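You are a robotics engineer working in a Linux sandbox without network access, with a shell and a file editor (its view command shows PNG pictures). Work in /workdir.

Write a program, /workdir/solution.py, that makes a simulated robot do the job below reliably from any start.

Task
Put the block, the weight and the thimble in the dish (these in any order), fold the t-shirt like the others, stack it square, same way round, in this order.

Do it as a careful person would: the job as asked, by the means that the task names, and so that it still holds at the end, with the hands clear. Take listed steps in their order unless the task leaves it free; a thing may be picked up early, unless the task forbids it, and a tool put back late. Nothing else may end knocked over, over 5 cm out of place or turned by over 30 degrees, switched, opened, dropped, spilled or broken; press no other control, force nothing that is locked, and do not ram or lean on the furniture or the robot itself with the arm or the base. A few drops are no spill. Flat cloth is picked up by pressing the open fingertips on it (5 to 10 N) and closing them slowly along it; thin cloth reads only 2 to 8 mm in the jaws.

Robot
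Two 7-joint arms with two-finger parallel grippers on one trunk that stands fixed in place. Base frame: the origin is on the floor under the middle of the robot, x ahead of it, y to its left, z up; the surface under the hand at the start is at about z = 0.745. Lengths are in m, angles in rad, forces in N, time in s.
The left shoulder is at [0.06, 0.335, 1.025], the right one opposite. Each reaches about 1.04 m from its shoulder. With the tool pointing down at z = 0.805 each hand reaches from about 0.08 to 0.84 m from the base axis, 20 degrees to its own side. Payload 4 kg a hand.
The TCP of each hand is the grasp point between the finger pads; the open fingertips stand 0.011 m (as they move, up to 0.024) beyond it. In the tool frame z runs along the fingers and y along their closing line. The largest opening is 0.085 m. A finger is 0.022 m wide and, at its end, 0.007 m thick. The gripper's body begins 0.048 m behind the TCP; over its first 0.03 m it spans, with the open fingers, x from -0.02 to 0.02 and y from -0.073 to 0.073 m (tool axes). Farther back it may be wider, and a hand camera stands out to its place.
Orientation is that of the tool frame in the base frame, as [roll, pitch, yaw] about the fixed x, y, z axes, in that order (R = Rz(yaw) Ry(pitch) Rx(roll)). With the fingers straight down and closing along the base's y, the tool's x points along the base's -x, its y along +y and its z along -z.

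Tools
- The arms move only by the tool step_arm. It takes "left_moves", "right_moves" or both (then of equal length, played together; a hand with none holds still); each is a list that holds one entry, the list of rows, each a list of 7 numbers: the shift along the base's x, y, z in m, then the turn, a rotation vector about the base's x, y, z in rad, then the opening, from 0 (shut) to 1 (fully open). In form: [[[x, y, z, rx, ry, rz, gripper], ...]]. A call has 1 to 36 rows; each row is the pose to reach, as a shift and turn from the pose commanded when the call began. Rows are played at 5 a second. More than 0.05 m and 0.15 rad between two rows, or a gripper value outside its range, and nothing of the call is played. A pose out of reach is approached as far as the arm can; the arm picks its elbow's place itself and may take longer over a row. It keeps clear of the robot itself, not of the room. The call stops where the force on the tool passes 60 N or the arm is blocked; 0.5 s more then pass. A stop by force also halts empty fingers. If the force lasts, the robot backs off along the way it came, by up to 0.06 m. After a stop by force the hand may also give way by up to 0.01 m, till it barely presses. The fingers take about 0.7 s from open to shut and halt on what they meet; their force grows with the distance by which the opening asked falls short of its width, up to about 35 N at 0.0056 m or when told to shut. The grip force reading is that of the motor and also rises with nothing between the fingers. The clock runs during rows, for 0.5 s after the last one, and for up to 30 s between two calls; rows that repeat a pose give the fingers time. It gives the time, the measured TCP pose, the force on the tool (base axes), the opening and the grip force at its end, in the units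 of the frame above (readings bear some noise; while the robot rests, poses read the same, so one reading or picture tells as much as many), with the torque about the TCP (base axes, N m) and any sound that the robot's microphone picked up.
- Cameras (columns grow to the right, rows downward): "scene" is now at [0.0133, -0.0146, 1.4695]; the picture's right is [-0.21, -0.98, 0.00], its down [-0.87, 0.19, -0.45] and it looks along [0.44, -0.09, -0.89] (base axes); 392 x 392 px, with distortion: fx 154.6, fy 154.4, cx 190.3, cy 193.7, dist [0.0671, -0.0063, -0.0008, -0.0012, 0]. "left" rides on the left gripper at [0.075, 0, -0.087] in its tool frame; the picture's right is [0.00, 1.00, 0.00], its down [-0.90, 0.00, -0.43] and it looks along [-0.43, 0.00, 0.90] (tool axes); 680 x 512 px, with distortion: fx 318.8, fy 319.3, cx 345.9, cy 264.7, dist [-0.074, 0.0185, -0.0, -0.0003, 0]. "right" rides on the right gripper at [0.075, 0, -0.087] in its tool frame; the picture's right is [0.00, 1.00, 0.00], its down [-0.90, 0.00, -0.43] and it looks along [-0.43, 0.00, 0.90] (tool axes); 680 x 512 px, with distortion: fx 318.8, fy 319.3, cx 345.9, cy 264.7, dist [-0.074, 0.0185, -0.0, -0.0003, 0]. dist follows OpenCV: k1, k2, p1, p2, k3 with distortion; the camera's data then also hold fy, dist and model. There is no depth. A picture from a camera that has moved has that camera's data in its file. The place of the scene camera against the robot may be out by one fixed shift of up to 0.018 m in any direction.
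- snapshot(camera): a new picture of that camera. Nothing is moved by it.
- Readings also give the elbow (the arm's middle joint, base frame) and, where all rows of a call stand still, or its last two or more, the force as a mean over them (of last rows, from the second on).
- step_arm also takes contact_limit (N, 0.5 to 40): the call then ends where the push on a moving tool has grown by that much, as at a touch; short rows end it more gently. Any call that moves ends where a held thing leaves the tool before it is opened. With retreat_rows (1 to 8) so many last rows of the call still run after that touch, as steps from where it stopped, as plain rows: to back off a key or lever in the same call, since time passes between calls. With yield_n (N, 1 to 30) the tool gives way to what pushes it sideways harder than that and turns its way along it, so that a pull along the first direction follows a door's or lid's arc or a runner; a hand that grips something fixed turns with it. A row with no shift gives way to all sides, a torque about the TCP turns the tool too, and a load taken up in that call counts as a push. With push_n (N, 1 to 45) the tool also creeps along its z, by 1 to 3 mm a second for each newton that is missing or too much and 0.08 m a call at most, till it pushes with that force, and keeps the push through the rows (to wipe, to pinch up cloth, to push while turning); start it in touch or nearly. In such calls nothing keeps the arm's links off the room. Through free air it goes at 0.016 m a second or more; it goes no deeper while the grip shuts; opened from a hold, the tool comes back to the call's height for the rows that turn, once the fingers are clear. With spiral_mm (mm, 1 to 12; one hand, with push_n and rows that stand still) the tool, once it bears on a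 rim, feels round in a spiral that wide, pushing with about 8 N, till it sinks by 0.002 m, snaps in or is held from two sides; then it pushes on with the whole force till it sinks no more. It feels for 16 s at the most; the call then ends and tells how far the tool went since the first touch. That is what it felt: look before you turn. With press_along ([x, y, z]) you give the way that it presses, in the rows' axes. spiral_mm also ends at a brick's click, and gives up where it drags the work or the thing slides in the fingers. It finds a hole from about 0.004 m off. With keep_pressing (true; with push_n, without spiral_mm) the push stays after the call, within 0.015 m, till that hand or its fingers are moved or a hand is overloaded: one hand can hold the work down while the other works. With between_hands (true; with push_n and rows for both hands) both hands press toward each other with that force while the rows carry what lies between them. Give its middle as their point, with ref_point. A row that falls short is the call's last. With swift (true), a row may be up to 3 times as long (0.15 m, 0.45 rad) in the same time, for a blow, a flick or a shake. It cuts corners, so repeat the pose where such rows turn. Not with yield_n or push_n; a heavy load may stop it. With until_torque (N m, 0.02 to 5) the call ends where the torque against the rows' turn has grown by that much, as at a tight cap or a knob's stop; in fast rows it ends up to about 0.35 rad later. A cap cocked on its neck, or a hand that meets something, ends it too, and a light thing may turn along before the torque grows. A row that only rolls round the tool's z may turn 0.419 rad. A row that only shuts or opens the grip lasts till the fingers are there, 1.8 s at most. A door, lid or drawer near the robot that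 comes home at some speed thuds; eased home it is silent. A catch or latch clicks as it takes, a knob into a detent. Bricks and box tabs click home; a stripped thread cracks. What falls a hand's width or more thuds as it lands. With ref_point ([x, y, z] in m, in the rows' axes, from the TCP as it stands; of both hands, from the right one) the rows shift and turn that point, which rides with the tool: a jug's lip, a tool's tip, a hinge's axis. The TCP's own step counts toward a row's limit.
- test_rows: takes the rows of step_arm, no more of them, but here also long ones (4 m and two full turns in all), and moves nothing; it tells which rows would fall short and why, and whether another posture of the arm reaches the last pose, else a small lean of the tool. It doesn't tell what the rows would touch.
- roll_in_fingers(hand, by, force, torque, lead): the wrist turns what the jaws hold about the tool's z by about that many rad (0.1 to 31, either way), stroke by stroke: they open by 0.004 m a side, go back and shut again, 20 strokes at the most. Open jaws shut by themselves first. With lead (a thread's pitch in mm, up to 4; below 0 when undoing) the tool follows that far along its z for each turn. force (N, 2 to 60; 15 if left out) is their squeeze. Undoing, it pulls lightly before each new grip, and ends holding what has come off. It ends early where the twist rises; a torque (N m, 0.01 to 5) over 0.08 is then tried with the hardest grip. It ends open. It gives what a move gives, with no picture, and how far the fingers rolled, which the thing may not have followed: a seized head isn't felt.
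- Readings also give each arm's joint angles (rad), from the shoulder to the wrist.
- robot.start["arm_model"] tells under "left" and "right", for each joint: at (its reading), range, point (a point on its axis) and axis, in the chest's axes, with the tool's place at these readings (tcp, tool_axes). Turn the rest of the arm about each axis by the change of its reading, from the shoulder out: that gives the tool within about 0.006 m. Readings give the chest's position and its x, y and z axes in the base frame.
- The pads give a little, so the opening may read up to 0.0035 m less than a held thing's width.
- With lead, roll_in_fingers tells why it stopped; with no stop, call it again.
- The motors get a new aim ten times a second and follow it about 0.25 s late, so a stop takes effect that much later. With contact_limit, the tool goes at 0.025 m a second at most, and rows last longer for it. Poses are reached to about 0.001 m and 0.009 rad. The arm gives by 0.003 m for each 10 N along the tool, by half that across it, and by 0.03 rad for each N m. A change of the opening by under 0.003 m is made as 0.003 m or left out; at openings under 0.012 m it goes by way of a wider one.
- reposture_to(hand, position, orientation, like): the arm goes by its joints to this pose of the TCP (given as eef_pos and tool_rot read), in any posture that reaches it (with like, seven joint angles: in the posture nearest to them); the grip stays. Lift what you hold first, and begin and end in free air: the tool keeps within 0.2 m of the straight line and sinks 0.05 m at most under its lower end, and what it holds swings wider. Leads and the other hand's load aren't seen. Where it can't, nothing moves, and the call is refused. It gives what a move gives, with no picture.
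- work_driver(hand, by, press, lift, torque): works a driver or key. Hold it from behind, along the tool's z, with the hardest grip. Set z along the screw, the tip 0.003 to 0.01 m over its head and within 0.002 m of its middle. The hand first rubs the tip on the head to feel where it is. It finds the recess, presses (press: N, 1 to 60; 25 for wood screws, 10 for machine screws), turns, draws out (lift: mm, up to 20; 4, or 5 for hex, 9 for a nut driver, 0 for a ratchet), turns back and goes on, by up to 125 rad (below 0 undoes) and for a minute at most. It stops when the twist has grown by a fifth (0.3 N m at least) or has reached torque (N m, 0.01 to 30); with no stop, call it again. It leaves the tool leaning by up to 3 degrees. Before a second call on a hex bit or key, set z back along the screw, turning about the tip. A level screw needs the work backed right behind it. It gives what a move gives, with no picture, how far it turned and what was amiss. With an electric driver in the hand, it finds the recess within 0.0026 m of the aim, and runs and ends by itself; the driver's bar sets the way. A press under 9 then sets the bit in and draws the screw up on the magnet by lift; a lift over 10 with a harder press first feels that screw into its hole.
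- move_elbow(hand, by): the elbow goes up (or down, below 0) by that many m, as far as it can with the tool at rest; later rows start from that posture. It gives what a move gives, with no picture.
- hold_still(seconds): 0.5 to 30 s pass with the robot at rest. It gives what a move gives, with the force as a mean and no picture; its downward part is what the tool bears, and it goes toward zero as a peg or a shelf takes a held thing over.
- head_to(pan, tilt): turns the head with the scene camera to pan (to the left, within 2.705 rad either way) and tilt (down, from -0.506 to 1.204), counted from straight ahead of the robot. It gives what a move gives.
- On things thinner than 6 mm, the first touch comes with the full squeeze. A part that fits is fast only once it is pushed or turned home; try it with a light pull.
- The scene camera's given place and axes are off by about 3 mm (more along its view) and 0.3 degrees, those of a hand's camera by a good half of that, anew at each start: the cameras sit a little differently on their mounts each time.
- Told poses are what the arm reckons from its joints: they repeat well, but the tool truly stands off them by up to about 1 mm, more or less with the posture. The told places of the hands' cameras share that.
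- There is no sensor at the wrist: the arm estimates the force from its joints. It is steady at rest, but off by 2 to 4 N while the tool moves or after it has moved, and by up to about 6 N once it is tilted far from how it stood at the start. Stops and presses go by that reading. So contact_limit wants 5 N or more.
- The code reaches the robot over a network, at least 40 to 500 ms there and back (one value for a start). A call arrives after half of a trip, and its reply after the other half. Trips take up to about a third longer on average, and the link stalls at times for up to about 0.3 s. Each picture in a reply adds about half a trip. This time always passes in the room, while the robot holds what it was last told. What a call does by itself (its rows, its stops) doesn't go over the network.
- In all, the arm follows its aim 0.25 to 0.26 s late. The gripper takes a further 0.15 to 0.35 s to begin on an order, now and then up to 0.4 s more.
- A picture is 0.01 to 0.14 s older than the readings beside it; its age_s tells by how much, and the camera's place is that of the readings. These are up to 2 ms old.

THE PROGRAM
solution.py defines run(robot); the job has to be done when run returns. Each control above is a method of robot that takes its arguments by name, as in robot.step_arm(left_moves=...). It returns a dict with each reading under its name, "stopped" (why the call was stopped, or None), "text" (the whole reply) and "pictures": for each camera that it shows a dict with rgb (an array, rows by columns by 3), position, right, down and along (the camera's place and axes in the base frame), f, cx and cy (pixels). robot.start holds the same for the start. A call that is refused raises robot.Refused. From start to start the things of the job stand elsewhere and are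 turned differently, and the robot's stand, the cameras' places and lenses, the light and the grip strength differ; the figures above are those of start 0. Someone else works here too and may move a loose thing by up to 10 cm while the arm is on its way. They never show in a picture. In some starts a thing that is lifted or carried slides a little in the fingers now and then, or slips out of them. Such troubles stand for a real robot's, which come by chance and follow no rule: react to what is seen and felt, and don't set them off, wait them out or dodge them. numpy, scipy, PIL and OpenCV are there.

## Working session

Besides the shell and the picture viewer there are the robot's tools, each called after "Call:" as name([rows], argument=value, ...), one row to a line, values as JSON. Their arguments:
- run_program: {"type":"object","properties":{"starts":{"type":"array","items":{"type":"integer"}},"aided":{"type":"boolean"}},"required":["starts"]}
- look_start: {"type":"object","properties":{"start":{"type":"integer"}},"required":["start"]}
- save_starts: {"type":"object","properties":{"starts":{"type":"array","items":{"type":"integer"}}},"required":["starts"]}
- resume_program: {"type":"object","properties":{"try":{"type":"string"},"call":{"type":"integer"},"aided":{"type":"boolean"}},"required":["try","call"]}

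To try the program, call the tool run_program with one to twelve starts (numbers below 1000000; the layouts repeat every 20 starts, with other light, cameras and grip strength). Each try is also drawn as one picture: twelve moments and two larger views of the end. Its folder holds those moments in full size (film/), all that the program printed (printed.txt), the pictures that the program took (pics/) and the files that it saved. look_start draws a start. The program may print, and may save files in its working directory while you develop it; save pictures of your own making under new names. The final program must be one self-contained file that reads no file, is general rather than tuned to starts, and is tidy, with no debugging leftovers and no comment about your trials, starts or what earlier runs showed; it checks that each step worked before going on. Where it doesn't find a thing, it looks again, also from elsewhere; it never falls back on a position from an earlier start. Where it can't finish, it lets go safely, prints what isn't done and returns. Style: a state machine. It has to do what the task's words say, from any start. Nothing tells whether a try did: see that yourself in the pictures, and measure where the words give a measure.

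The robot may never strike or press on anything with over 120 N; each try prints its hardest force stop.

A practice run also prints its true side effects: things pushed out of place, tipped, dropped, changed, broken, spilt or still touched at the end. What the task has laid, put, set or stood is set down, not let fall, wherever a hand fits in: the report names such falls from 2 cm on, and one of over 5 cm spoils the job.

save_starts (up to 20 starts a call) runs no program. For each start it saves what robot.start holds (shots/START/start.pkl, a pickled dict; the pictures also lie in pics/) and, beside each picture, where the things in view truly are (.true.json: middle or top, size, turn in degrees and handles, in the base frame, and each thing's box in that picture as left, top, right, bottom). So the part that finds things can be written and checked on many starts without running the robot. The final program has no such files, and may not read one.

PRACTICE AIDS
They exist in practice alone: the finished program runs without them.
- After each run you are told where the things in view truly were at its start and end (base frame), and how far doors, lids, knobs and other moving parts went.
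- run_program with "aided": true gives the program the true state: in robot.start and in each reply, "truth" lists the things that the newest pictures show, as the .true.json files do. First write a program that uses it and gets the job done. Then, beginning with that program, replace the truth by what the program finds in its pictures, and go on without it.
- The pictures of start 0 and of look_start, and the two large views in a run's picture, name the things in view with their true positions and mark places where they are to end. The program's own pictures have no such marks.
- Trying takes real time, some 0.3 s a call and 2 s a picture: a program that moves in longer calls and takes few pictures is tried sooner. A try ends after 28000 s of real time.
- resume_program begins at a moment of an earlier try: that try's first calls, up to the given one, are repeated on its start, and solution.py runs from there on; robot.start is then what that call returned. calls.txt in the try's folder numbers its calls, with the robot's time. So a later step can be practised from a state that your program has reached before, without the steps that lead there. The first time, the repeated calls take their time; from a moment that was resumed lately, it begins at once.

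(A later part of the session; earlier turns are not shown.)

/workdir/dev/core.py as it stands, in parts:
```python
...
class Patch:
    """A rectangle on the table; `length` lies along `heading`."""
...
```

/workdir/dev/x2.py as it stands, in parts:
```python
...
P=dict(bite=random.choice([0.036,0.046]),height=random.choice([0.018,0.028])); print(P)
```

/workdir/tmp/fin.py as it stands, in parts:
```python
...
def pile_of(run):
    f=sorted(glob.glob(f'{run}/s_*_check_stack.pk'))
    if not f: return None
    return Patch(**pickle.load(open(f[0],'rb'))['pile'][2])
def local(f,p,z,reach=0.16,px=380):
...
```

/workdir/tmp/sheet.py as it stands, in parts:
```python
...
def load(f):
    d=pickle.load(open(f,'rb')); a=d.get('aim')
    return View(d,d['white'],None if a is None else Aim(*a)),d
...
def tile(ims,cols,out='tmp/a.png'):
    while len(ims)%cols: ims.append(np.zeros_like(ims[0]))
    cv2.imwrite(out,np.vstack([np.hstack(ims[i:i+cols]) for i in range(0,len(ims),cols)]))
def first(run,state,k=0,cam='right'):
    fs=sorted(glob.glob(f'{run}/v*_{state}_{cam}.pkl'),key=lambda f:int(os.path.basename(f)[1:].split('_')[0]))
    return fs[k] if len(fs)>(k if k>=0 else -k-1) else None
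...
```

View /workdir/tmp/a.png

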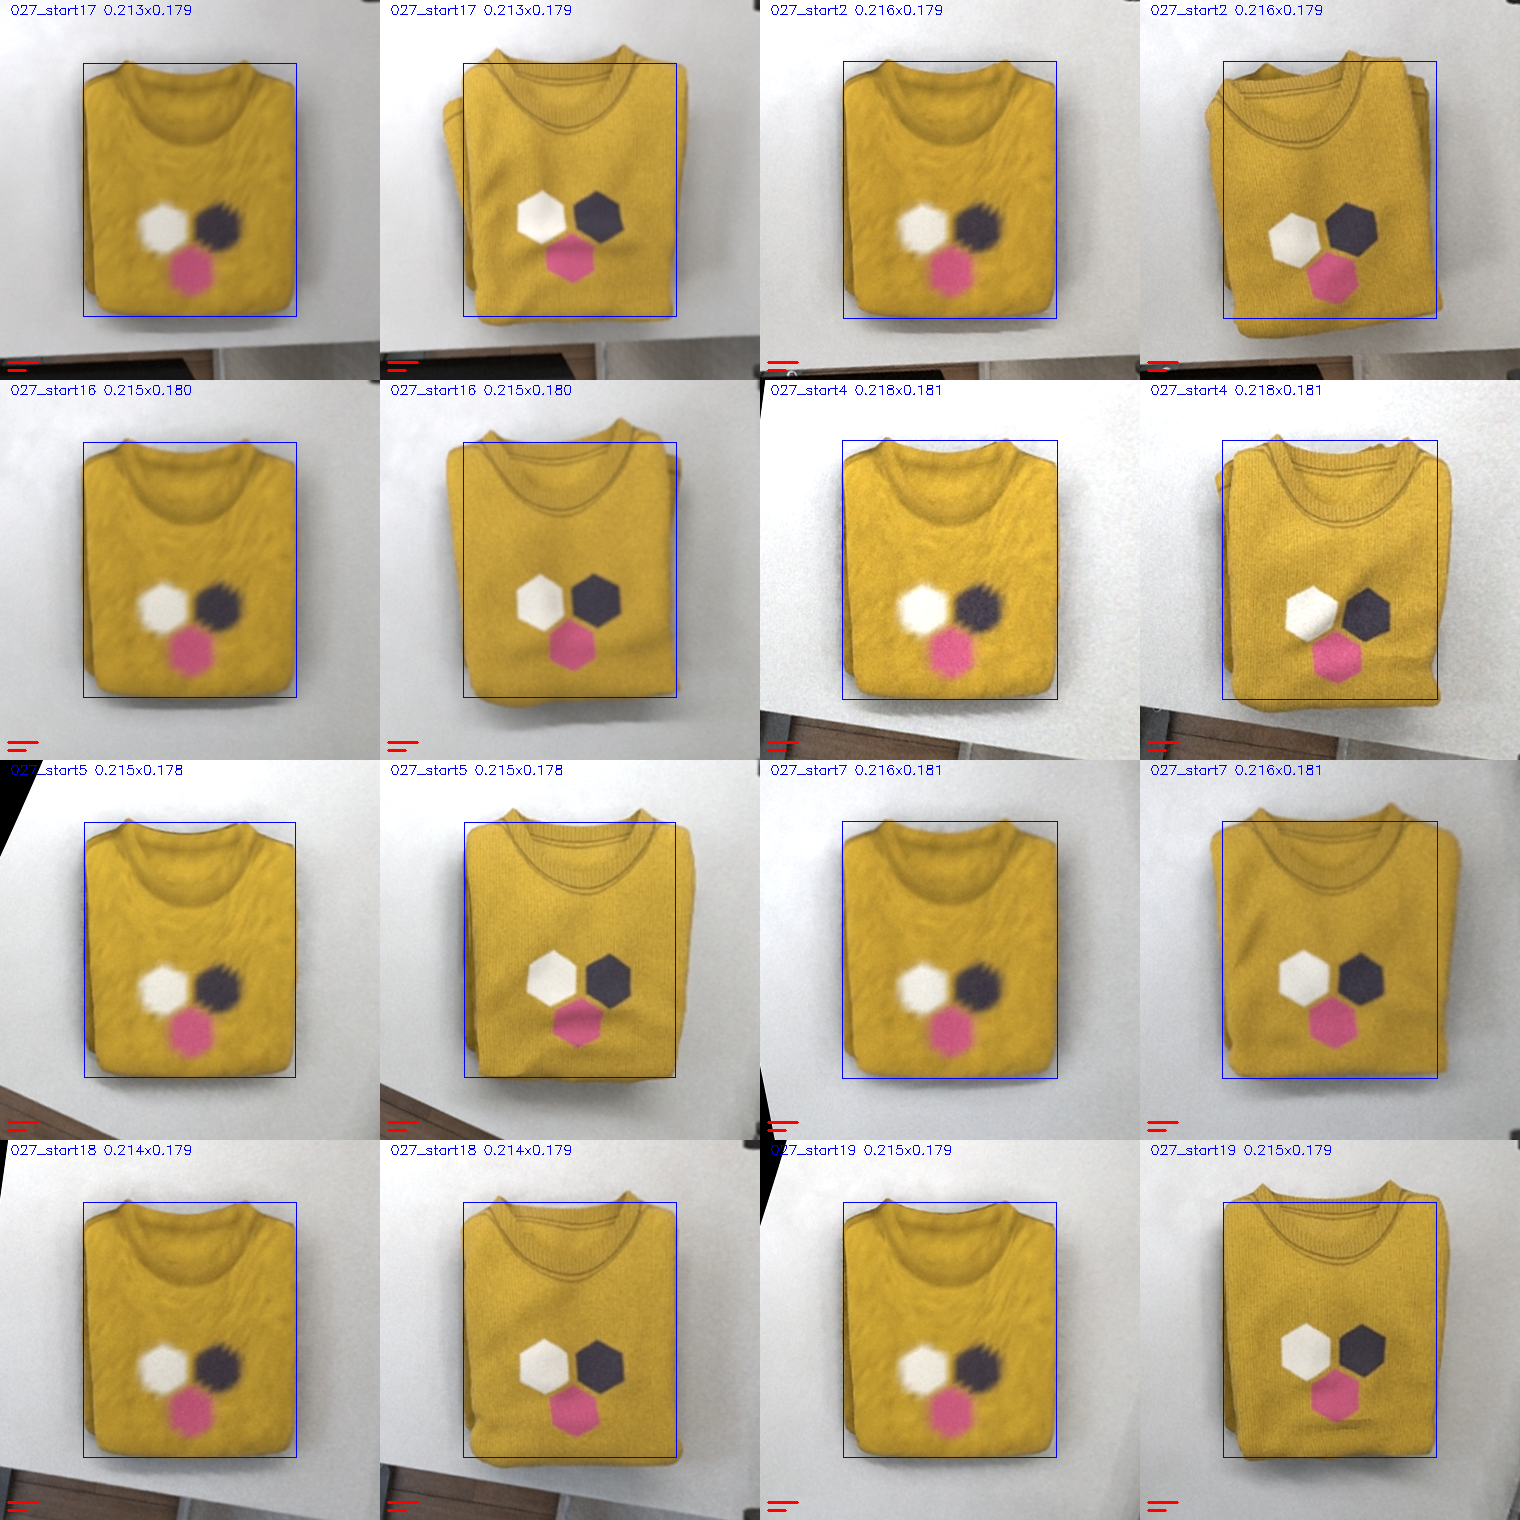

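```bash
cd /workdir; cat > tmp/tr.py <<'EOF'
import sys; sys.path.insert(0,'/workdir/tmp')
from sheet import *
for run in sys.argv[1:]:
    f=first(run,'check_stack',-1)
    if not f: continue
    t=load(f)[1]['truth']
    print(run)
    for o in t:
        print('  ',{k:v for k,v in o.items() if k!='box'})
EOF
python tmp/tr.py runs/027_start{17,2,7}; cat runs/027_start2/printed.txt; tail -n 30 runs/027_start2/calls.txt | cut -c1-200
```

```text
runs/027_start17
   {'name': 'block', 'centre': [0.341, 0.247, 0.766], 'size': [0.15, 0.045, 0.035], 'yaw': 180.0, 'tilt': 0, 'foot_top_z': [0.749, 0.784]}
   {'name': 'dish', 'top': [0.347, 0.223, 0.749], 'size': [0.12, 0.2], 'yaw': -90.0}
   {'name': 'weight', 'centre': [0.305, 0.195, 0.767], 'size': [0.044, 0.044, 0.036], 'yaw': 90.0, 'tilt': 0, 'foot_top_z': [0.749, 0.785]}
   {'name': 'thimble', 'centre': [0.395, 0.192, 0.761], 'size': [0.021, 0.021, 0.024], 'yaw': 90.0, 'tilt': 0, 'foot_top_z': [0.749, 0.773]}
   {'name': 'yellow t-shirt', 'centre': [0.341, -0.452, 0.799], 'corners': [[0.238, -0.525, 0.809], [0.443, -0.549, 0.808], [0.453, -0.372, 0.795], [0.245, -0.371, 0.812]], 'top_z': 0.82, 'own_corners': [[0.441, -0.39, 0.798], [0.435, -0.502, 0.793], [0.409, -0.421, 0.803], [0.394, -0.481, 0.794]], 'lies_open': 0.27, 'neck': [0.457, -0.452, 0.788]}
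   {'name': 'folded yellow t-shirt', 'centre': [0.349, -0.456, 0.776], 'size': [0.189, 0.229, 0.021], 'yaw': -92.0, 'tilt': 0, 'foot_top_z': [0.766, 0.787]}
   {'name': 'folded yellow t-shirt', 'centre': [0.359, -0.456, 0.755], 'size': [0.189, 0.229, 0.021], 'yaw': -95.0, 'tilt': 0, 'foot_top_z': [0.743, 0.767]}
   {'name': 'dish', 'centre': [0.347, 0.223, 0.755], 'size': [0.13, 0.21, 0.02], 'yaw': -90.0, 'tilt': 0, 'foot_top_z': [0.745, 0.765]}
runs/027_start2
   {'name': 'block', 'centre': [0.342, 0.244, 0.766], 'size': [0.15, 0.045, 0.035], 'yaw': -180.0, 'tilt': 0, 'foot_top_z': [0.749, 0.784]}
   {'name': 'dish', 'top': [0.347, 0.223, 0.749], 'size': [0.12, 0.2], 'yaw': -90.0}
   {'name': 'weight', 'centre': [0.307, 0.193, 0.767], 'size': [0.044, 0.044, 0.036], 'yaw': 90.0, 'tilt': 0, 'foot_top_z': [0.749, 0.785]}
   {'name': 'thimble', 'centre': [0.396, 0.191, 0.761], 'size': [0.021, 0.021, 0.024], 'yaw': 101.0, 'tilt': 0, 'foot_top_z': [0.749, 0.773]}
   {'name': 'yellow t-shirt', 'centre': [0.343, -0.452, 0.801], 'corners': [[0.244, -0.379, 0.805], [0.257, -0.542, 0.8], [0.448, -0.542, 0.795], [0.458, -0.375, 0.785]], 'top_z': 0.821, 'own_corners': [[0.448, -0.422, 0.793], [0.455, -0.491, 0.792], [0.372, -0.382, 0.806], [0.369, -0.508, 0.797]], 'lies_open': 0.26, 'neck': [0.455, -0.431, 0.792]}
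   {'name': 'folded yellow t-shirt', 'centre': [0.361, -0.462, 0.776], 'size': [0.189, 0.229, 0.021], 'yaw': -93.0, 'tilt': 0, 'foot_top_z': [0.766, 0.787]}
   {'name': 'folded yellow t-shirt', 'centre': [0.371, -0.461, 0.755], 'size': [0.189, 0.229, 0.021], 'yaw': -95.0, 'tilt': 0, 'foot_top_z': [0.743, 0.767]}
   {'name': 'dish', 'centre': [0.347, 0.223, 0.755], 'size': [0.13, 0.21, 0.02], 'yaw': -90.0, 'tilt': 0, 'foot_top_z': [0.745, 0.765]}
runs/027_start7
   {'name': 'block', 'centre': [0.389, 0.144, 0.766], 'size': [0.15, 0.045, 0.035], 'yaw': 180.0, 'tilt': 0, 'foot_top_z': [0.749, 0.784]}
   {'name': 'dish', 'top': [0.397, 0.123, 0.749], 'size': [0.12, 0.2], 'yaw': -90.0}
   {'name': 'weight', 'centre': [0.359, 0.095, 0.767], 'size': [0.044, 0.044, 0.036], 'yaw': -148.0, 'tilt': 0, 'foot_top_z': [0.749, 0.785]}
   {'name': 'thimble', 'centre': [0.444, 0.093, 0.761], 'size': [0.021, 0.021, 0.024], 'yaw': 89.0, 'tilt': 0, 'foot_top_z': [0.749, 0.773]}
   {'name': 'yellow t-shirt', 'centre': [0.497, -0.566, 0.798], 'corners': [[0.384, -0.632, 0.809], [0.574, -0.683, 0.79], [0.616, -0.494, 0.798], [0.418, -0.466, 0.801]], 'top_z': 0.816, 'own_corners': [[0.605, -0.551, 0.793], [0.59, -0.642, 0.793], [0.546, -0.537, 0.8], [0.521, -0.615, 0.794]], 'lies_open': 0.28, 'neck': [0.606, -0.586, 0.791]}
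   {'name': 'folded yellow t-shirt', 'centre': [0.501, -0.568, 0.776], 'size': [0.189, 0.229, 0.021], 'yaw': -102.0, 'tilt': 0, 'foot_top_z': [0.766, 0.787]}
   {'name': 'folded yellow t-shirt', 'centre': [0.511, -0.569, 0.755], 'size': [0.189, 0.229, 0.021], 'yaw': -105.0, 'tilt': 0, 'foot_top_z': [0.743, 0.767]}
   {'name': 'dish', 'centre': [0.397, 0.123, 0.755], 'size': [0.13, 0.21, 0.02], 'yaw': -90.0, 'tilt': 0, 'foot_top_z': [0.745, 0.765]}
{'bite': 0.046, 'height': 0.028}

fold_left c47  p3.6,2.9 d3.6,2.9
fold_right c66  p5.9,4.3 d3.2,4.0
fold_half c79  p5.9,5.9 d5.9,5.9 d5.9,5.9
turn_packet c94 (0.570,-0.067 h1.6 0.225x0.173)
stack c102 (0.490,-0.063 h0.0 0.216x0.172) p9.5,7.6(j3 0.6 ely -0.11)beyond 0.15579989396234123 0.10779989396234121 EdgeHold(half_span=np.float64(0.058498268235135945), yaw={'left': 90, 'right': -270}, inward={'left': 30.0, 'right': 0})
 d8.8,7.2(j3 0.8 ely -0.17) d8.5,7.2(j3 0.9 ely -0.32) d8.5,7.2(j3 0.8 ely -0.33) d8.5,7.2(j3 0.9 ely -0.36)
check_stack c121 (0.494,-0.061 h1.6 0.216x0.173)end c124 real=1426
95 178.7 s step_arm
96 181.1 s step_arm
97 181.2 s snapshot
98 183.5 s step_arm
99 184.5 s step_arm
100 186.1 s step_arm
101 191.9 s step_arm
102 192.9 s step_arm
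103 198.9 s step_arm
104 199.0 s snapshot
105 202.6 s step_arm
106 202.7 s snapshot
107 208.9 s step_arm
108 209.1 s snapshot
109 209.3 s snapshot
110 210.6 s step_arm
111 212.2 s step_arm
112 214.2 s step_arm
113 217.4 s step_arm
114 223.5 s step_arm
115 223.6 s snapshot
116 225.3 s step_arm
117 230.4 s step_arm
118 230.5 s snapshot
119 232.0 s step_arm
120 233.7 s step_arm
121 234.7 s step_arm
122 240.3 s step_arm
123 246.3 s step_arm
124 246.4 s snapshot
```

View /workdir/runs/027_start2/film.png

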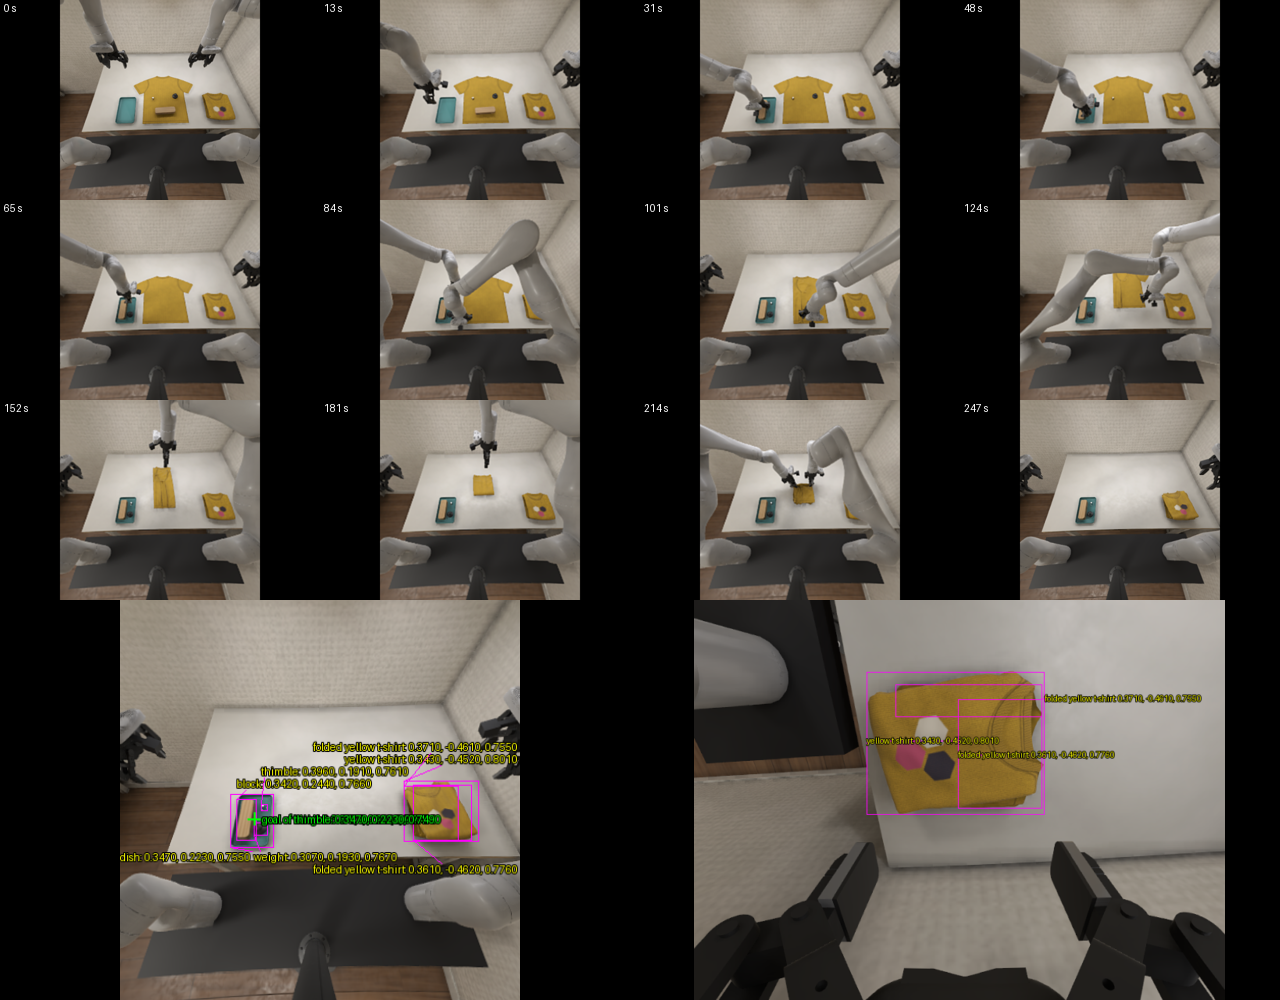

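```bash
cd /workdir; cat > tmp/tr.py <<'EOF'
import sys; sys.path.insert(0,'/workdir/tmp')
from fin import *
np.set_printoptions(precision=0,suppress=True,linewidth=200)
def shirt(f):
    t=load(f)[1]['truth'] or []
    return next((o for o in t if o['name']=='yellow t-shirt'),None),[o for o in t if o['name'].startswith('folded')]
for run in sys.argv[1:]:
    f=first(run,'check_stack',-1)
    if not f: continue
    s,ps=shirt(f)
    if not s: continue
    p=max(ps,key=lambda o:o['centre'][2]); P=Patch(np.array(p['centre'][:2]),p['yaw']+90,0.229,0.189); e=pile_of(run)
    c=np.array(s['corners']); L=P.local(c[:,:2])*1000; o=np.argsort(np.arctan2(L[:,1],L[:,0]))
    tops=[shirt(first(run,a,k))[0]['top_z']-0.745 for a,k in (('fold_half',0),('turn_packet',0),('stack',1))]
    print(run[5:],'est',P.local(e.centre)*1000,f'{e.heading-P.heading:.1f}','| ctr',P.local(np.array(s['centre'][:2]))*1000,'corn',*[np.r_[L[i],(c[i,2]-0.787)*1000] for i in o],'neck',P.local(np.array(s['neck'][:2]))*1000,'tops',np.array(tops)*1000,f"{(s['top_z']-0.787)*1000:.0f}",s['lies_open'])
EOF
python tmp/tr.py runs/027_start{2,4,16,18,5,7,19,8,17} runs/026_start*
```

```text
027_start2 est [-3.  5.] 0.8 | ctr [-18.   9.] corn [-100.  -85.   13.] [ 91. -75.   8.] [92. 92. -2.] [-121.   77.   18.] neck [92. 36.] tops [30. 33. 32.] 34 0.26
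027_start4 est [-1.  3.] -0.1 | ctr [-14.   2.] corn [-111.  -80.   21.] [ 82. -95.  10.] [76. 98.  8.] [-106.   82.   20.] neck [96. -7.] tops [37. 35. 34.] 35 0.26
027_start16 est [-4.  2.] -0.4 | ctr [-7.  8.] corn [-99. -82.  26.] [ 87. -92.   7.] [ 95. 102.  16.] [-105.   81.   20.] neck [107.  13.] tops [25. 38. 38.] 32 0.27
027_start18 est [-3.  4.] 0.4 | ctr [-13.   1.] corn [-111.  -79.   16.] [ 95. -83.  14.] [93. 89.  8.] [-104.   82.   21.] neck [103.   8.] tops [29. 37. 34.] 35 0.26
027_start5 est [-1.  1.] -0.4 | ctr [-7. -2.] corn [-104.  -74.   25.] [ 98. -95.  15.] [101.  86.  11.] [-100.   81.   28.] neck [106.  -5.] tops [33. 35. 33.] 35 0.27
027_start7 est [-1.  5.] -0.2 | ctr [-4.  1.] corn [-101.  -87.   22.] [ 95. -97.   3.] [97. 96. 11.] [-102.   83.   14.] neck [106.   4.] tops [35. 39. 35.] 29 0.28
027_start19 est [-1.  2.] 0.2 | ctr [-3. -0.] corn [-102.  -76.   20.] [107. -85.  18.] [108.  86.   5.] [-107.   76.   18.] neck [112.   5.] tops [44. 38. 36.] 35 0.27
027_start8 est [1. 0.] 0.1 | ctr [-3.  2.] corn [-92. -82.  16.] [107. -84.  19.] [ 91. 104.  12.] [-104.   75.   16.] neck [109.  15.] tops [38. 43. 43.] 33 0.27
027_start17 est [-2.  1.] -0.6 | ctr [-8.  4.] corn [-109.  -73.   22.] [ 97. -90.  21.] [101.  88.   8.] [-107.   81.   25.] neck [108.   8.] tops [40. 46. 44.] 33 0.27
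```

```bash
cd /workdir; grep -o 'beyond [0-9.]\{5\}\|left.: [0-9.]*, .right.: 0' runs/027_start*/printed.txt | paste - - | sed 's/runs.027_//g;s/printed.txt//g'; cat tmp/lay.py | head -30; python tmp/lay.py 2>/dev/null | head -30; cat tmp/kin.py
```

```text
start1/:beyond 0.155	start1/:left': 40.0, 'right': 0
start14/:beyond 0.125	start14/:left': 42.0, 'right': 0
start16/:beyond 0.155	start16/:left': 40.0, 'right': 0
start17/:beyond 0.154	start17/:left': 30.0, 'right': 0
start18/:beyond 0.155	start18/:left': 31.0, 'right': 0
start19/:beyond 0.155	start19/:left': 30.0, 'right': 0
start2/:beyond 0.155	start2/:left': 30.0, 'right': 0
start3/:beyond 0.156	start3/:left': 31.0, 'right': 0
start4/:beyond 0.156	start4/:left': 30.0, 'right': 0
start5/:beyond 0.155	start5/:left': 30.0, 'right': 0
start7/:beyond 0.145	start7/:left': 41.0, 'right': 0
start8/:beyond 0.155	start8/:left': 42.0, 'right': 0
import json,glob,numpy as np
def layout(i):
    T=[]
    for c in ('scene','left','right'):
        T+=json.load(open(f'/workdir/shots/{i}/pics/000_{c}.true.json'))['things']
    sh=[t for t in T if t['name']=='yellow t-shirt'][0]
    p=max([t for t in T if t['name'].startswith('folded')],key=lambda t:t['centre'][2])
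    return sh,p,T
if __name__=='__main__':
  L=np.array([0.06,0.335]);Rr=np.array([0.06,-0.335])
  for i in range(20):
    sh,p,T=layout(i)
    x0=sh['own_corners'][0][0]; y0=sh['neck'][1]
    a=np.radians(p['yaw']+90); u=np.array([np.cos(a),np.sin(a)]); v=np.array([-u[1],u[0]]); c=np.array(p['centre'][:2])
    fl=c+0.115*u+0.08*v; nl=c-0.095*u+0.08*v; nr=c-0.095*u-0.07*v; nm=c-0.1*u
    print(i,f"x0={x0:.3f} y0={y0:.3f} pile={c} ax={np.degrees(a):.0f} L far-left {np.linalg.norm(fl-L):.3f} near-left {np.linalg.norm(nl-L):.3f}  R near-right {np.linalg.norm(nr-Rr):.3f} near-mid {np.linalg.norm(nm-Rr):.3f} wall gap {c[1]-(y0-0.633):.3f}")
0 x0=0.287 y0=-0.117 pile=[ 0.424 -0.479] ax=-8 L far-left 0.896 near-left 0.774  R near-right 0.328 near-mid 0.295 wall gap 0.271
1 x0=0.237 y0=-0.217 pile=[ 0.392 -0.597] ax=10 L far-left 0.938 near-left 0.898  R near-right 0.428 near-mid 0.364 wall gap 0.253
2 x0=0.237 y0=-0.067 pile=[ 0.361 -0.462] ax=-3 L far-left 0.836 near-left 0.743  R near-right 0.279 near-mid 0.235 wall gap 0.238
3 x0=0.237 y0=-0.117 pile=[ 0.428 -0.522] ax=26 L far-left 0.854 near-left 0.863  R near-right 0.428 near-mid 0.361 wall gap 0.228
4 x0=0.387 y0=-0.067 pile=[ 0.504 -0.412] ax=9 L far-left 0.848 near-left 0.762  R near-right 0.395 near-mid 0.357 wall gap 0.288
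5 x0=0.337 y0=-0.067 pile=[ 0.489 -0.449] ax=25 L far-left 0.830 near-left 0.813  R near-right 0.431 near-mid 0.373 wall gap 0.251
6 x0=0.237 y0=-0.067 pile=[ 0.34 -0.43] ax=-1 L far-left 0.793 near-left 0.708  R near-right 0.246 near-mid 0.203 wall gap 0.270
7 x0=0.287 y0=-0.167 pile=[ 0.502 -0.568] ax=-12 L far-left 1.023 near-left 0.884  R near-right 0.437 near-mid 0.404 wall gap 0.232
8 x0=0.337 y0=-0.217 pile=[ 0.458 -0.605] ax=6 L far-left 0.987 near-left 0.919  R near-right 0.468 near-mid 0.410 wall gap 0.245
9 x0=0.287 y0=-0.067 pile=[ 0.47  -0.442] ax=-2 L far-left 0.877 near-left 0.763  R near-right 0.358 near-mid 0.327 wall gap 0.258
10 x0=0.387 y0=-0.167 pile=[ 0.595 -0.56 ] ax=-18 L far-left 1.085 near-left 0.919  R near-right 0.498 near-mid 0.481 wall gap 0.240
11 x0=0.287 y0=-0.067 pile=[ 0.466 -0.462] ax=-2 L far-left 0.891 near-left 0.780  R near-right 0.364 near-mid 0.330 wall gap 0.238
12 x0=0.387 y0=-0.067 pile=[ 0.537 -0.447] ax=10 L far-left 0.894 near-left 0.809  R near-right 0.442 near-mid 0.400 wall gap 0.253
13 x0=0.287 y0=-0.067 pile=[ 0.402 -0.447] ax=1 L far-left 0.835 near-left 0.745  R near-right 0.309 near-mid 0.267 wall gap 0.253
14 x0=0.387 y0=-0.167 pile=[ 0.581 -0.546] ax=-4 L far-left 1.033 near-left 0.904  R near-right 0.503 near-mid 0.468 wall gap 0.254
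15 x0=0.287 y0=-0.117 pile=[ 0.421 -0.509] ax=7 L far-left 0.883 near-left 0.818  R near-right 0.375 near-mid 0.321 wall gap 0.241
16 x0=0.387 y0=-0.117 pile=[ 0.586 -0.51 ] ax=-2 L far-left 1.003 near-left 0.877  R near-right 0.492 near-mid 0.459 wall gap 0.240
17 x0=0.237 y0=-0.067 pile=[ 0.349 -0.456] ax=-2 L far-left 0.823 near-left 0.735  R near-right 0.268 near-mid 0.223 wall gap 0.244
18 x0=0.387 y0=-0.067 pile=[ 0.504 -0.464] ax=9 L far-left 0.889 near-left 0.809  R near-right 0.419 near-mid 0.374 wall gap 0.236
19 x0=0.287 y0=-0.017 pile=[ 0.533 -0.417] ax=18 L far-left 0.849 near-left 0.791  R near-right 0.442 near-mid 0.394 wall gap 0.233
import sys,pickle; sys.path.insert(0,'/workdir/dev'); sys.path.insert(0,'/workdir/tmp')
from core import *; from lay import layout
from scipy.optimize import least_squares
M=pickle.load(open('/workdir/shots/0/start.pkl','rb'))['arm_model']; C=np.array([0,0,1.025])
def fk(hand,q):
    m=M[hand]; R=np.eye(3); t=np.zeros(3); pts=[]
    for p,a,q0,qi in zip(np.array(m['point']),np.array(m['axis']),m['at'],q):
        pts.append(R@p+t+C); r=Rotation.from_rotvec(a*(qi-q0)).as_matrix(); t=t+R@(p-r@p); R=R@r
    return R@np.array(m['tcp'])+t+C, R@np.array(m['tool_axes']).T, np.array(pts)
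def ik(hand,aim,j3,q0=None):
    if q0 is None:
        az=np.radians(azimuth(aim.tip-SHOULDER[hand])); s=SIDE[hand]
        q0=np.array([-s*az,0.4,j3,1.4,0,1.3,np.pi-s*(np.radians(aim.yaw)-az)])
    def f(x):
        q=np.insert(x,2,j3); p,R,_=fk(hand,q)
        return np.r_[p-aim.tcp,0.3*(Rotation.from_matrix(R)*aim.rotation.inv()).as_rotvec()]
    r=least_squares(f,np.delete(q0,2)); q=np.insert(r.x,2,j3)
    return q,np.linalg.norm(r.fun),fk(hand,q)[2]
if __name__=='__main__':
  for i in (14,10,7,4,5,3,1,6):
    sh,p,T=layout(i); pile=Patch(np.array(p['centre'][:2]),p['yaw']+90,0.222,0.172); wall=sh['neck'][1]-0.633
    hold=EdgeHold(0.066,{'left':30,'right':10})
    s=next(a for a in np.arange(0.159,0,-0.002) if hold.reaches(pile.point(a),0.96,pile.heading))
    P=hold.paths([(pile.point(s),0.96,pile.heading,30),(pile.point(-0.082),0.80,pile.heading,10)])
    print(i,'pile',pile.centre.round(3),round(pile.heading),'s',round(s,3),'wall',round(wall,2))
    for k in (0,1):
      for h in SIDE:
        a=P[h][k]; q,e,pts=ik(h,a,0.0)
        print('   ',k,h[0],'lean',a.lean.round(),'q',np.degrees(q).round(),'e',round(e,3),'elbow',pts[3].round(2),'wrist',pts[5].round(2))
```

```bash
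cd /workdir; cat > tmp/hang.py <<'EOF'
import sys; sys.path.insert(0,'/workdir/tmp')
from sheet import *
ims=[]
for run in sys.argv[1:]:
    for k in (1,2):
        f=first(run,'stack',k,'left')
        if f:
            im=cv2.resize(load(f)[1]['rgb'][:,:,::-1],(476,358)).copy(); cv2.putText(im,f[5:],(5,14),0,0.45,(255,0,0)); ims.append(im)
tile(ims,4)
EOF
python tmp/hang.py runs/027_start{2,17,16,18,4,7}
```

```text
(no output)
```

View /workdir/tmp/a.png

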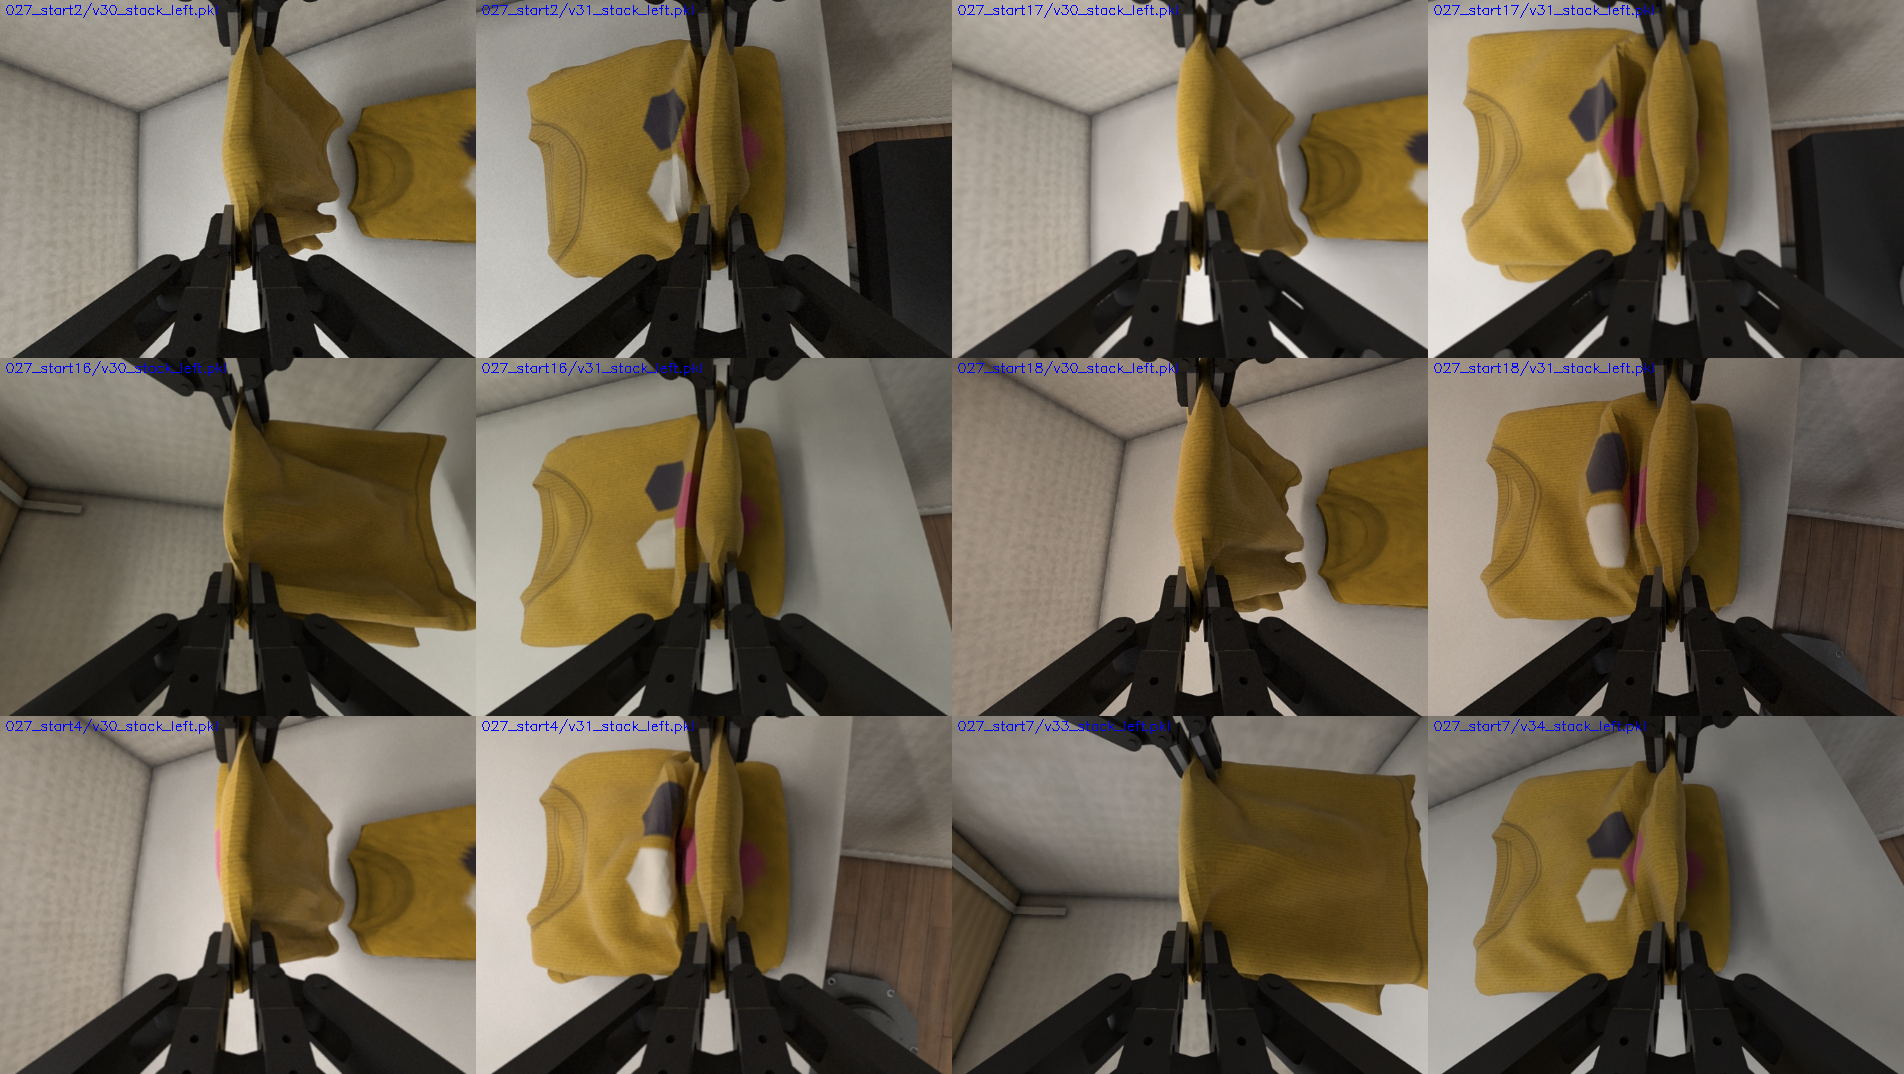

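```bash
cd /workdir; for s in 2 8 16 19 7 17 5 4 18 1 3; do echo -n "$s: "; grep -A1 '^stack' runs/027_start$s/printed.txt | head -2 | sed 's/(j3[^)]*)//g;s/beyond.*float64(\(.....\).*/hs\1/' | tr '\n' ' '; grep -o '^check_stack c[0-9]* ([^)]*)' runs/027_start$s/printed.txt | tr '\n' ' '; echo; done
cat > tmp/pv.py <<'EOF'
import sys; sys.path.insert(0,'/workdir/tmp')
from sheet import *
ims=[]
for run in sys.argv[1:]:
    for f in (first(run,'stack',0,'left'),first(run,'stack',2,'right')):
        im=cv2.resize(load(f)[1]['rgb'][:,:,::-1],(476,358)).copy(); cv2.putText(im,f[5:],(5,14),0,0.45,(255,0,0)); ims.append(im)
tile(ims,4)
EOF
python tmp/pv.py runs/027_start{2,8,4,7}
```

```text
2: stack c102 (0.490,-0.063 h0.0 0.216x0.172) p9.5,7.6hs0.058  d8.8,7.2 d8.5,7.2 d8.5,7.2 d8.5,7.2 check_stack c121 (0.494,-0.061 h1.6 0.216x0.173) 
8: stack c110 (0.490,-0.150 h0.0 0.218x0.173) p6.6,6.2hs0.059  d6.2,5.9 d6.2,5.9 d6.2,5.9 d6.2,5.9 check_stack c129 (0.497,-0.156 h1.3 0.218x0.175) 
16: stack c105 (0.490,-0.077 h0.0 0.217x0.174) p7.6,7.6hs0.060  d7.1,7.1 d6.9,7.1 d6.9,7.1 d6.9,6.9 check_stack c124 (0.492,-0.080 h1.0 0.217x0.173) 
19: stack c102 (0.490,-0.010 h0.0 0.221x0.171) p7.0,6.2hs0.057  d6.6,6.2 d6.6,5.9 d6.6,5.9 d6.6,5.9 check_stack c121 (0.493,-0.013 h0.5 0.220x0.170) 
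7: stack c121 (0.490,-0.102 h0.0 0.215x0.180) p6.5,7.6hs0.062  d6.5,7.2 d6.5,6.8 d6.5,6.8 d6.1,6.8 check_stack c140 (0.498,-0.098 h0.8 0.215x0.180) 
17: stack c103 (0.490,-0.057 h0.0 0.221x0.167) p8.1,6.7hs0.057  d7.3,6.7 d6.7,6.5 d6.7,6.5 d6.7,6.7 check_stack c122 (0.493,-0.062 h2.0 0.219x0.170) 
5: stack c108 (0.490,-0.063 h0.0 0.217x0.174) p6.8,7.5hs0.058  d6.8,7.3 d6.5,6.8 d6.5,6.8 d6.5,6.8 check_stack c127 (0.493,-0.065 h0.6 0.216x0.171) 
4: stack c98 (0.490,-0.069 h0.0 0.217x0.180) p8.0,8.8hs0.058  d7.6,8.4 d7.6,7.6 d7.6,7.6 d7.1,7.6 check_stack c117 (0.493,-0.072 h1.8 0.215x0.174) 
18: stack c99 (0.490,-0.071 h0.0 0.217x0.176) p7.9,7.7hs0.061  d7.2,7.7 d6.7,7.2 d6.7,7.2 d6.7,7.2 check_stack c118 (0.492,-0.069 h0.0 0.216x0.180) 
1: stack c109 (0.490,-0.150 h0.0 0.217x0.169) p6.9,6.9hs0.056  d6.9,6.4 d6.4,6.4 d6.4,6.4 d6.0,6.4   c128 ok=False l [ 0.261 -0.563  0.823] want [ 0.251 -0.564  0.869] y96 l[ 15. -38.] w0.0283 F[ 1. -0. -2.] el[ 0.139 -0.061  1.16 ] q[ 1.39  1.24 -0.04  0.6   0.3   0.61 -0.1 ] r [ 0.276 -0.674  0.836] want [ 0.271 -0.675  0.861] y-260 l[10.  1.] w0.0288 F[ 1. -1. -1.] el[ 0.268 -0.449  1.371] q[-0.49  0.59  0.95  2.01 -0.84  0.94  0.52] 
3: stack c102 (0.490,-0.072 h0.0 0.218x0.176) p8.1,7.5hs0.058  d8.1,7.2 d7.5,6.7 d7.5,6.7 d7.5,6.7   c120 ok=False l [ 0.324 -0.514  0.819] want [ 0.297 -0.528  0.817] y114 l[ 22. -29.] w0.0241 F[-2. -1.  1.] el[ 0.159 -0.059  1.152] q[ 1.34  1.27 -0.15  0.51  0.53  0.86 -0.43] r [ 0.369 -0.622  0.813] want [ 0.348 -0.632  0.812] y-244 l[8. 4.] w0.0232 F[-0.  2. -1.] el[ 0.279 -0.431  1.37 ] q[-0.4   0.6   0.68  1.95 -0.73  0.83  0.41] 
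```

View /workdir/tmp/a.png

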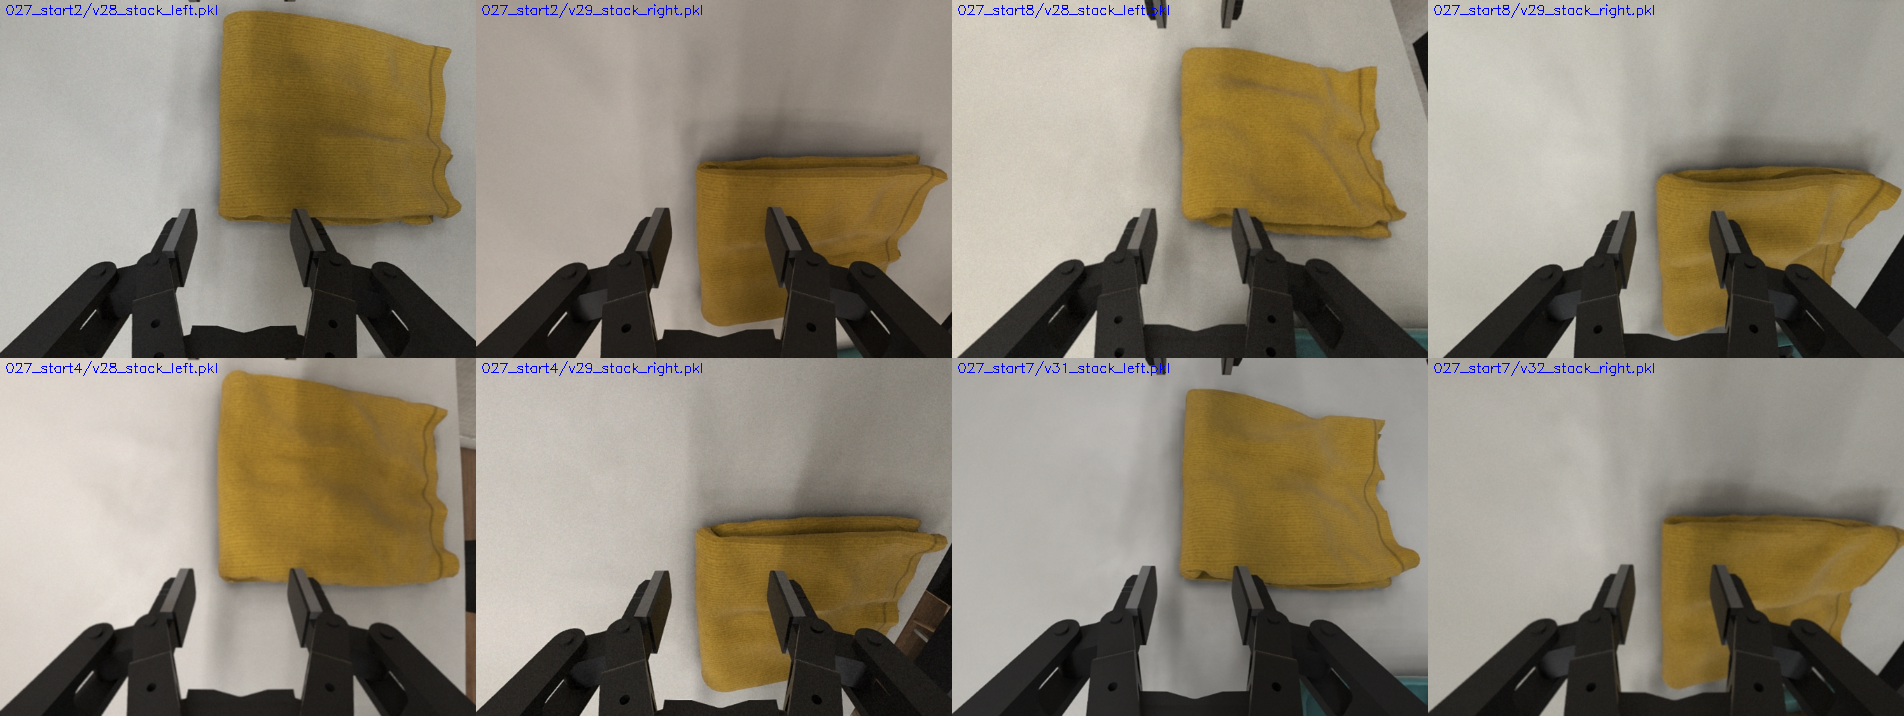

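```bash
cd /workdir; cat > tmp/pre.py <<'EOF'
import sys; sys.path.insert(0,'/workdir/tmp')
from fin import *
ims=[]
for run in sys.argv[1:]:
    p=pile_of(run)
    ims.append(local(first(run,'stack',2,'left'),p,0.797)); ims.append(local(first(run,'check_stack',-1),p,0.797))
tile(ims,4)
EOF
python tmp/pre.py runs/027_start{2,8,4,7,17,16}
```

```text
(no output)
```

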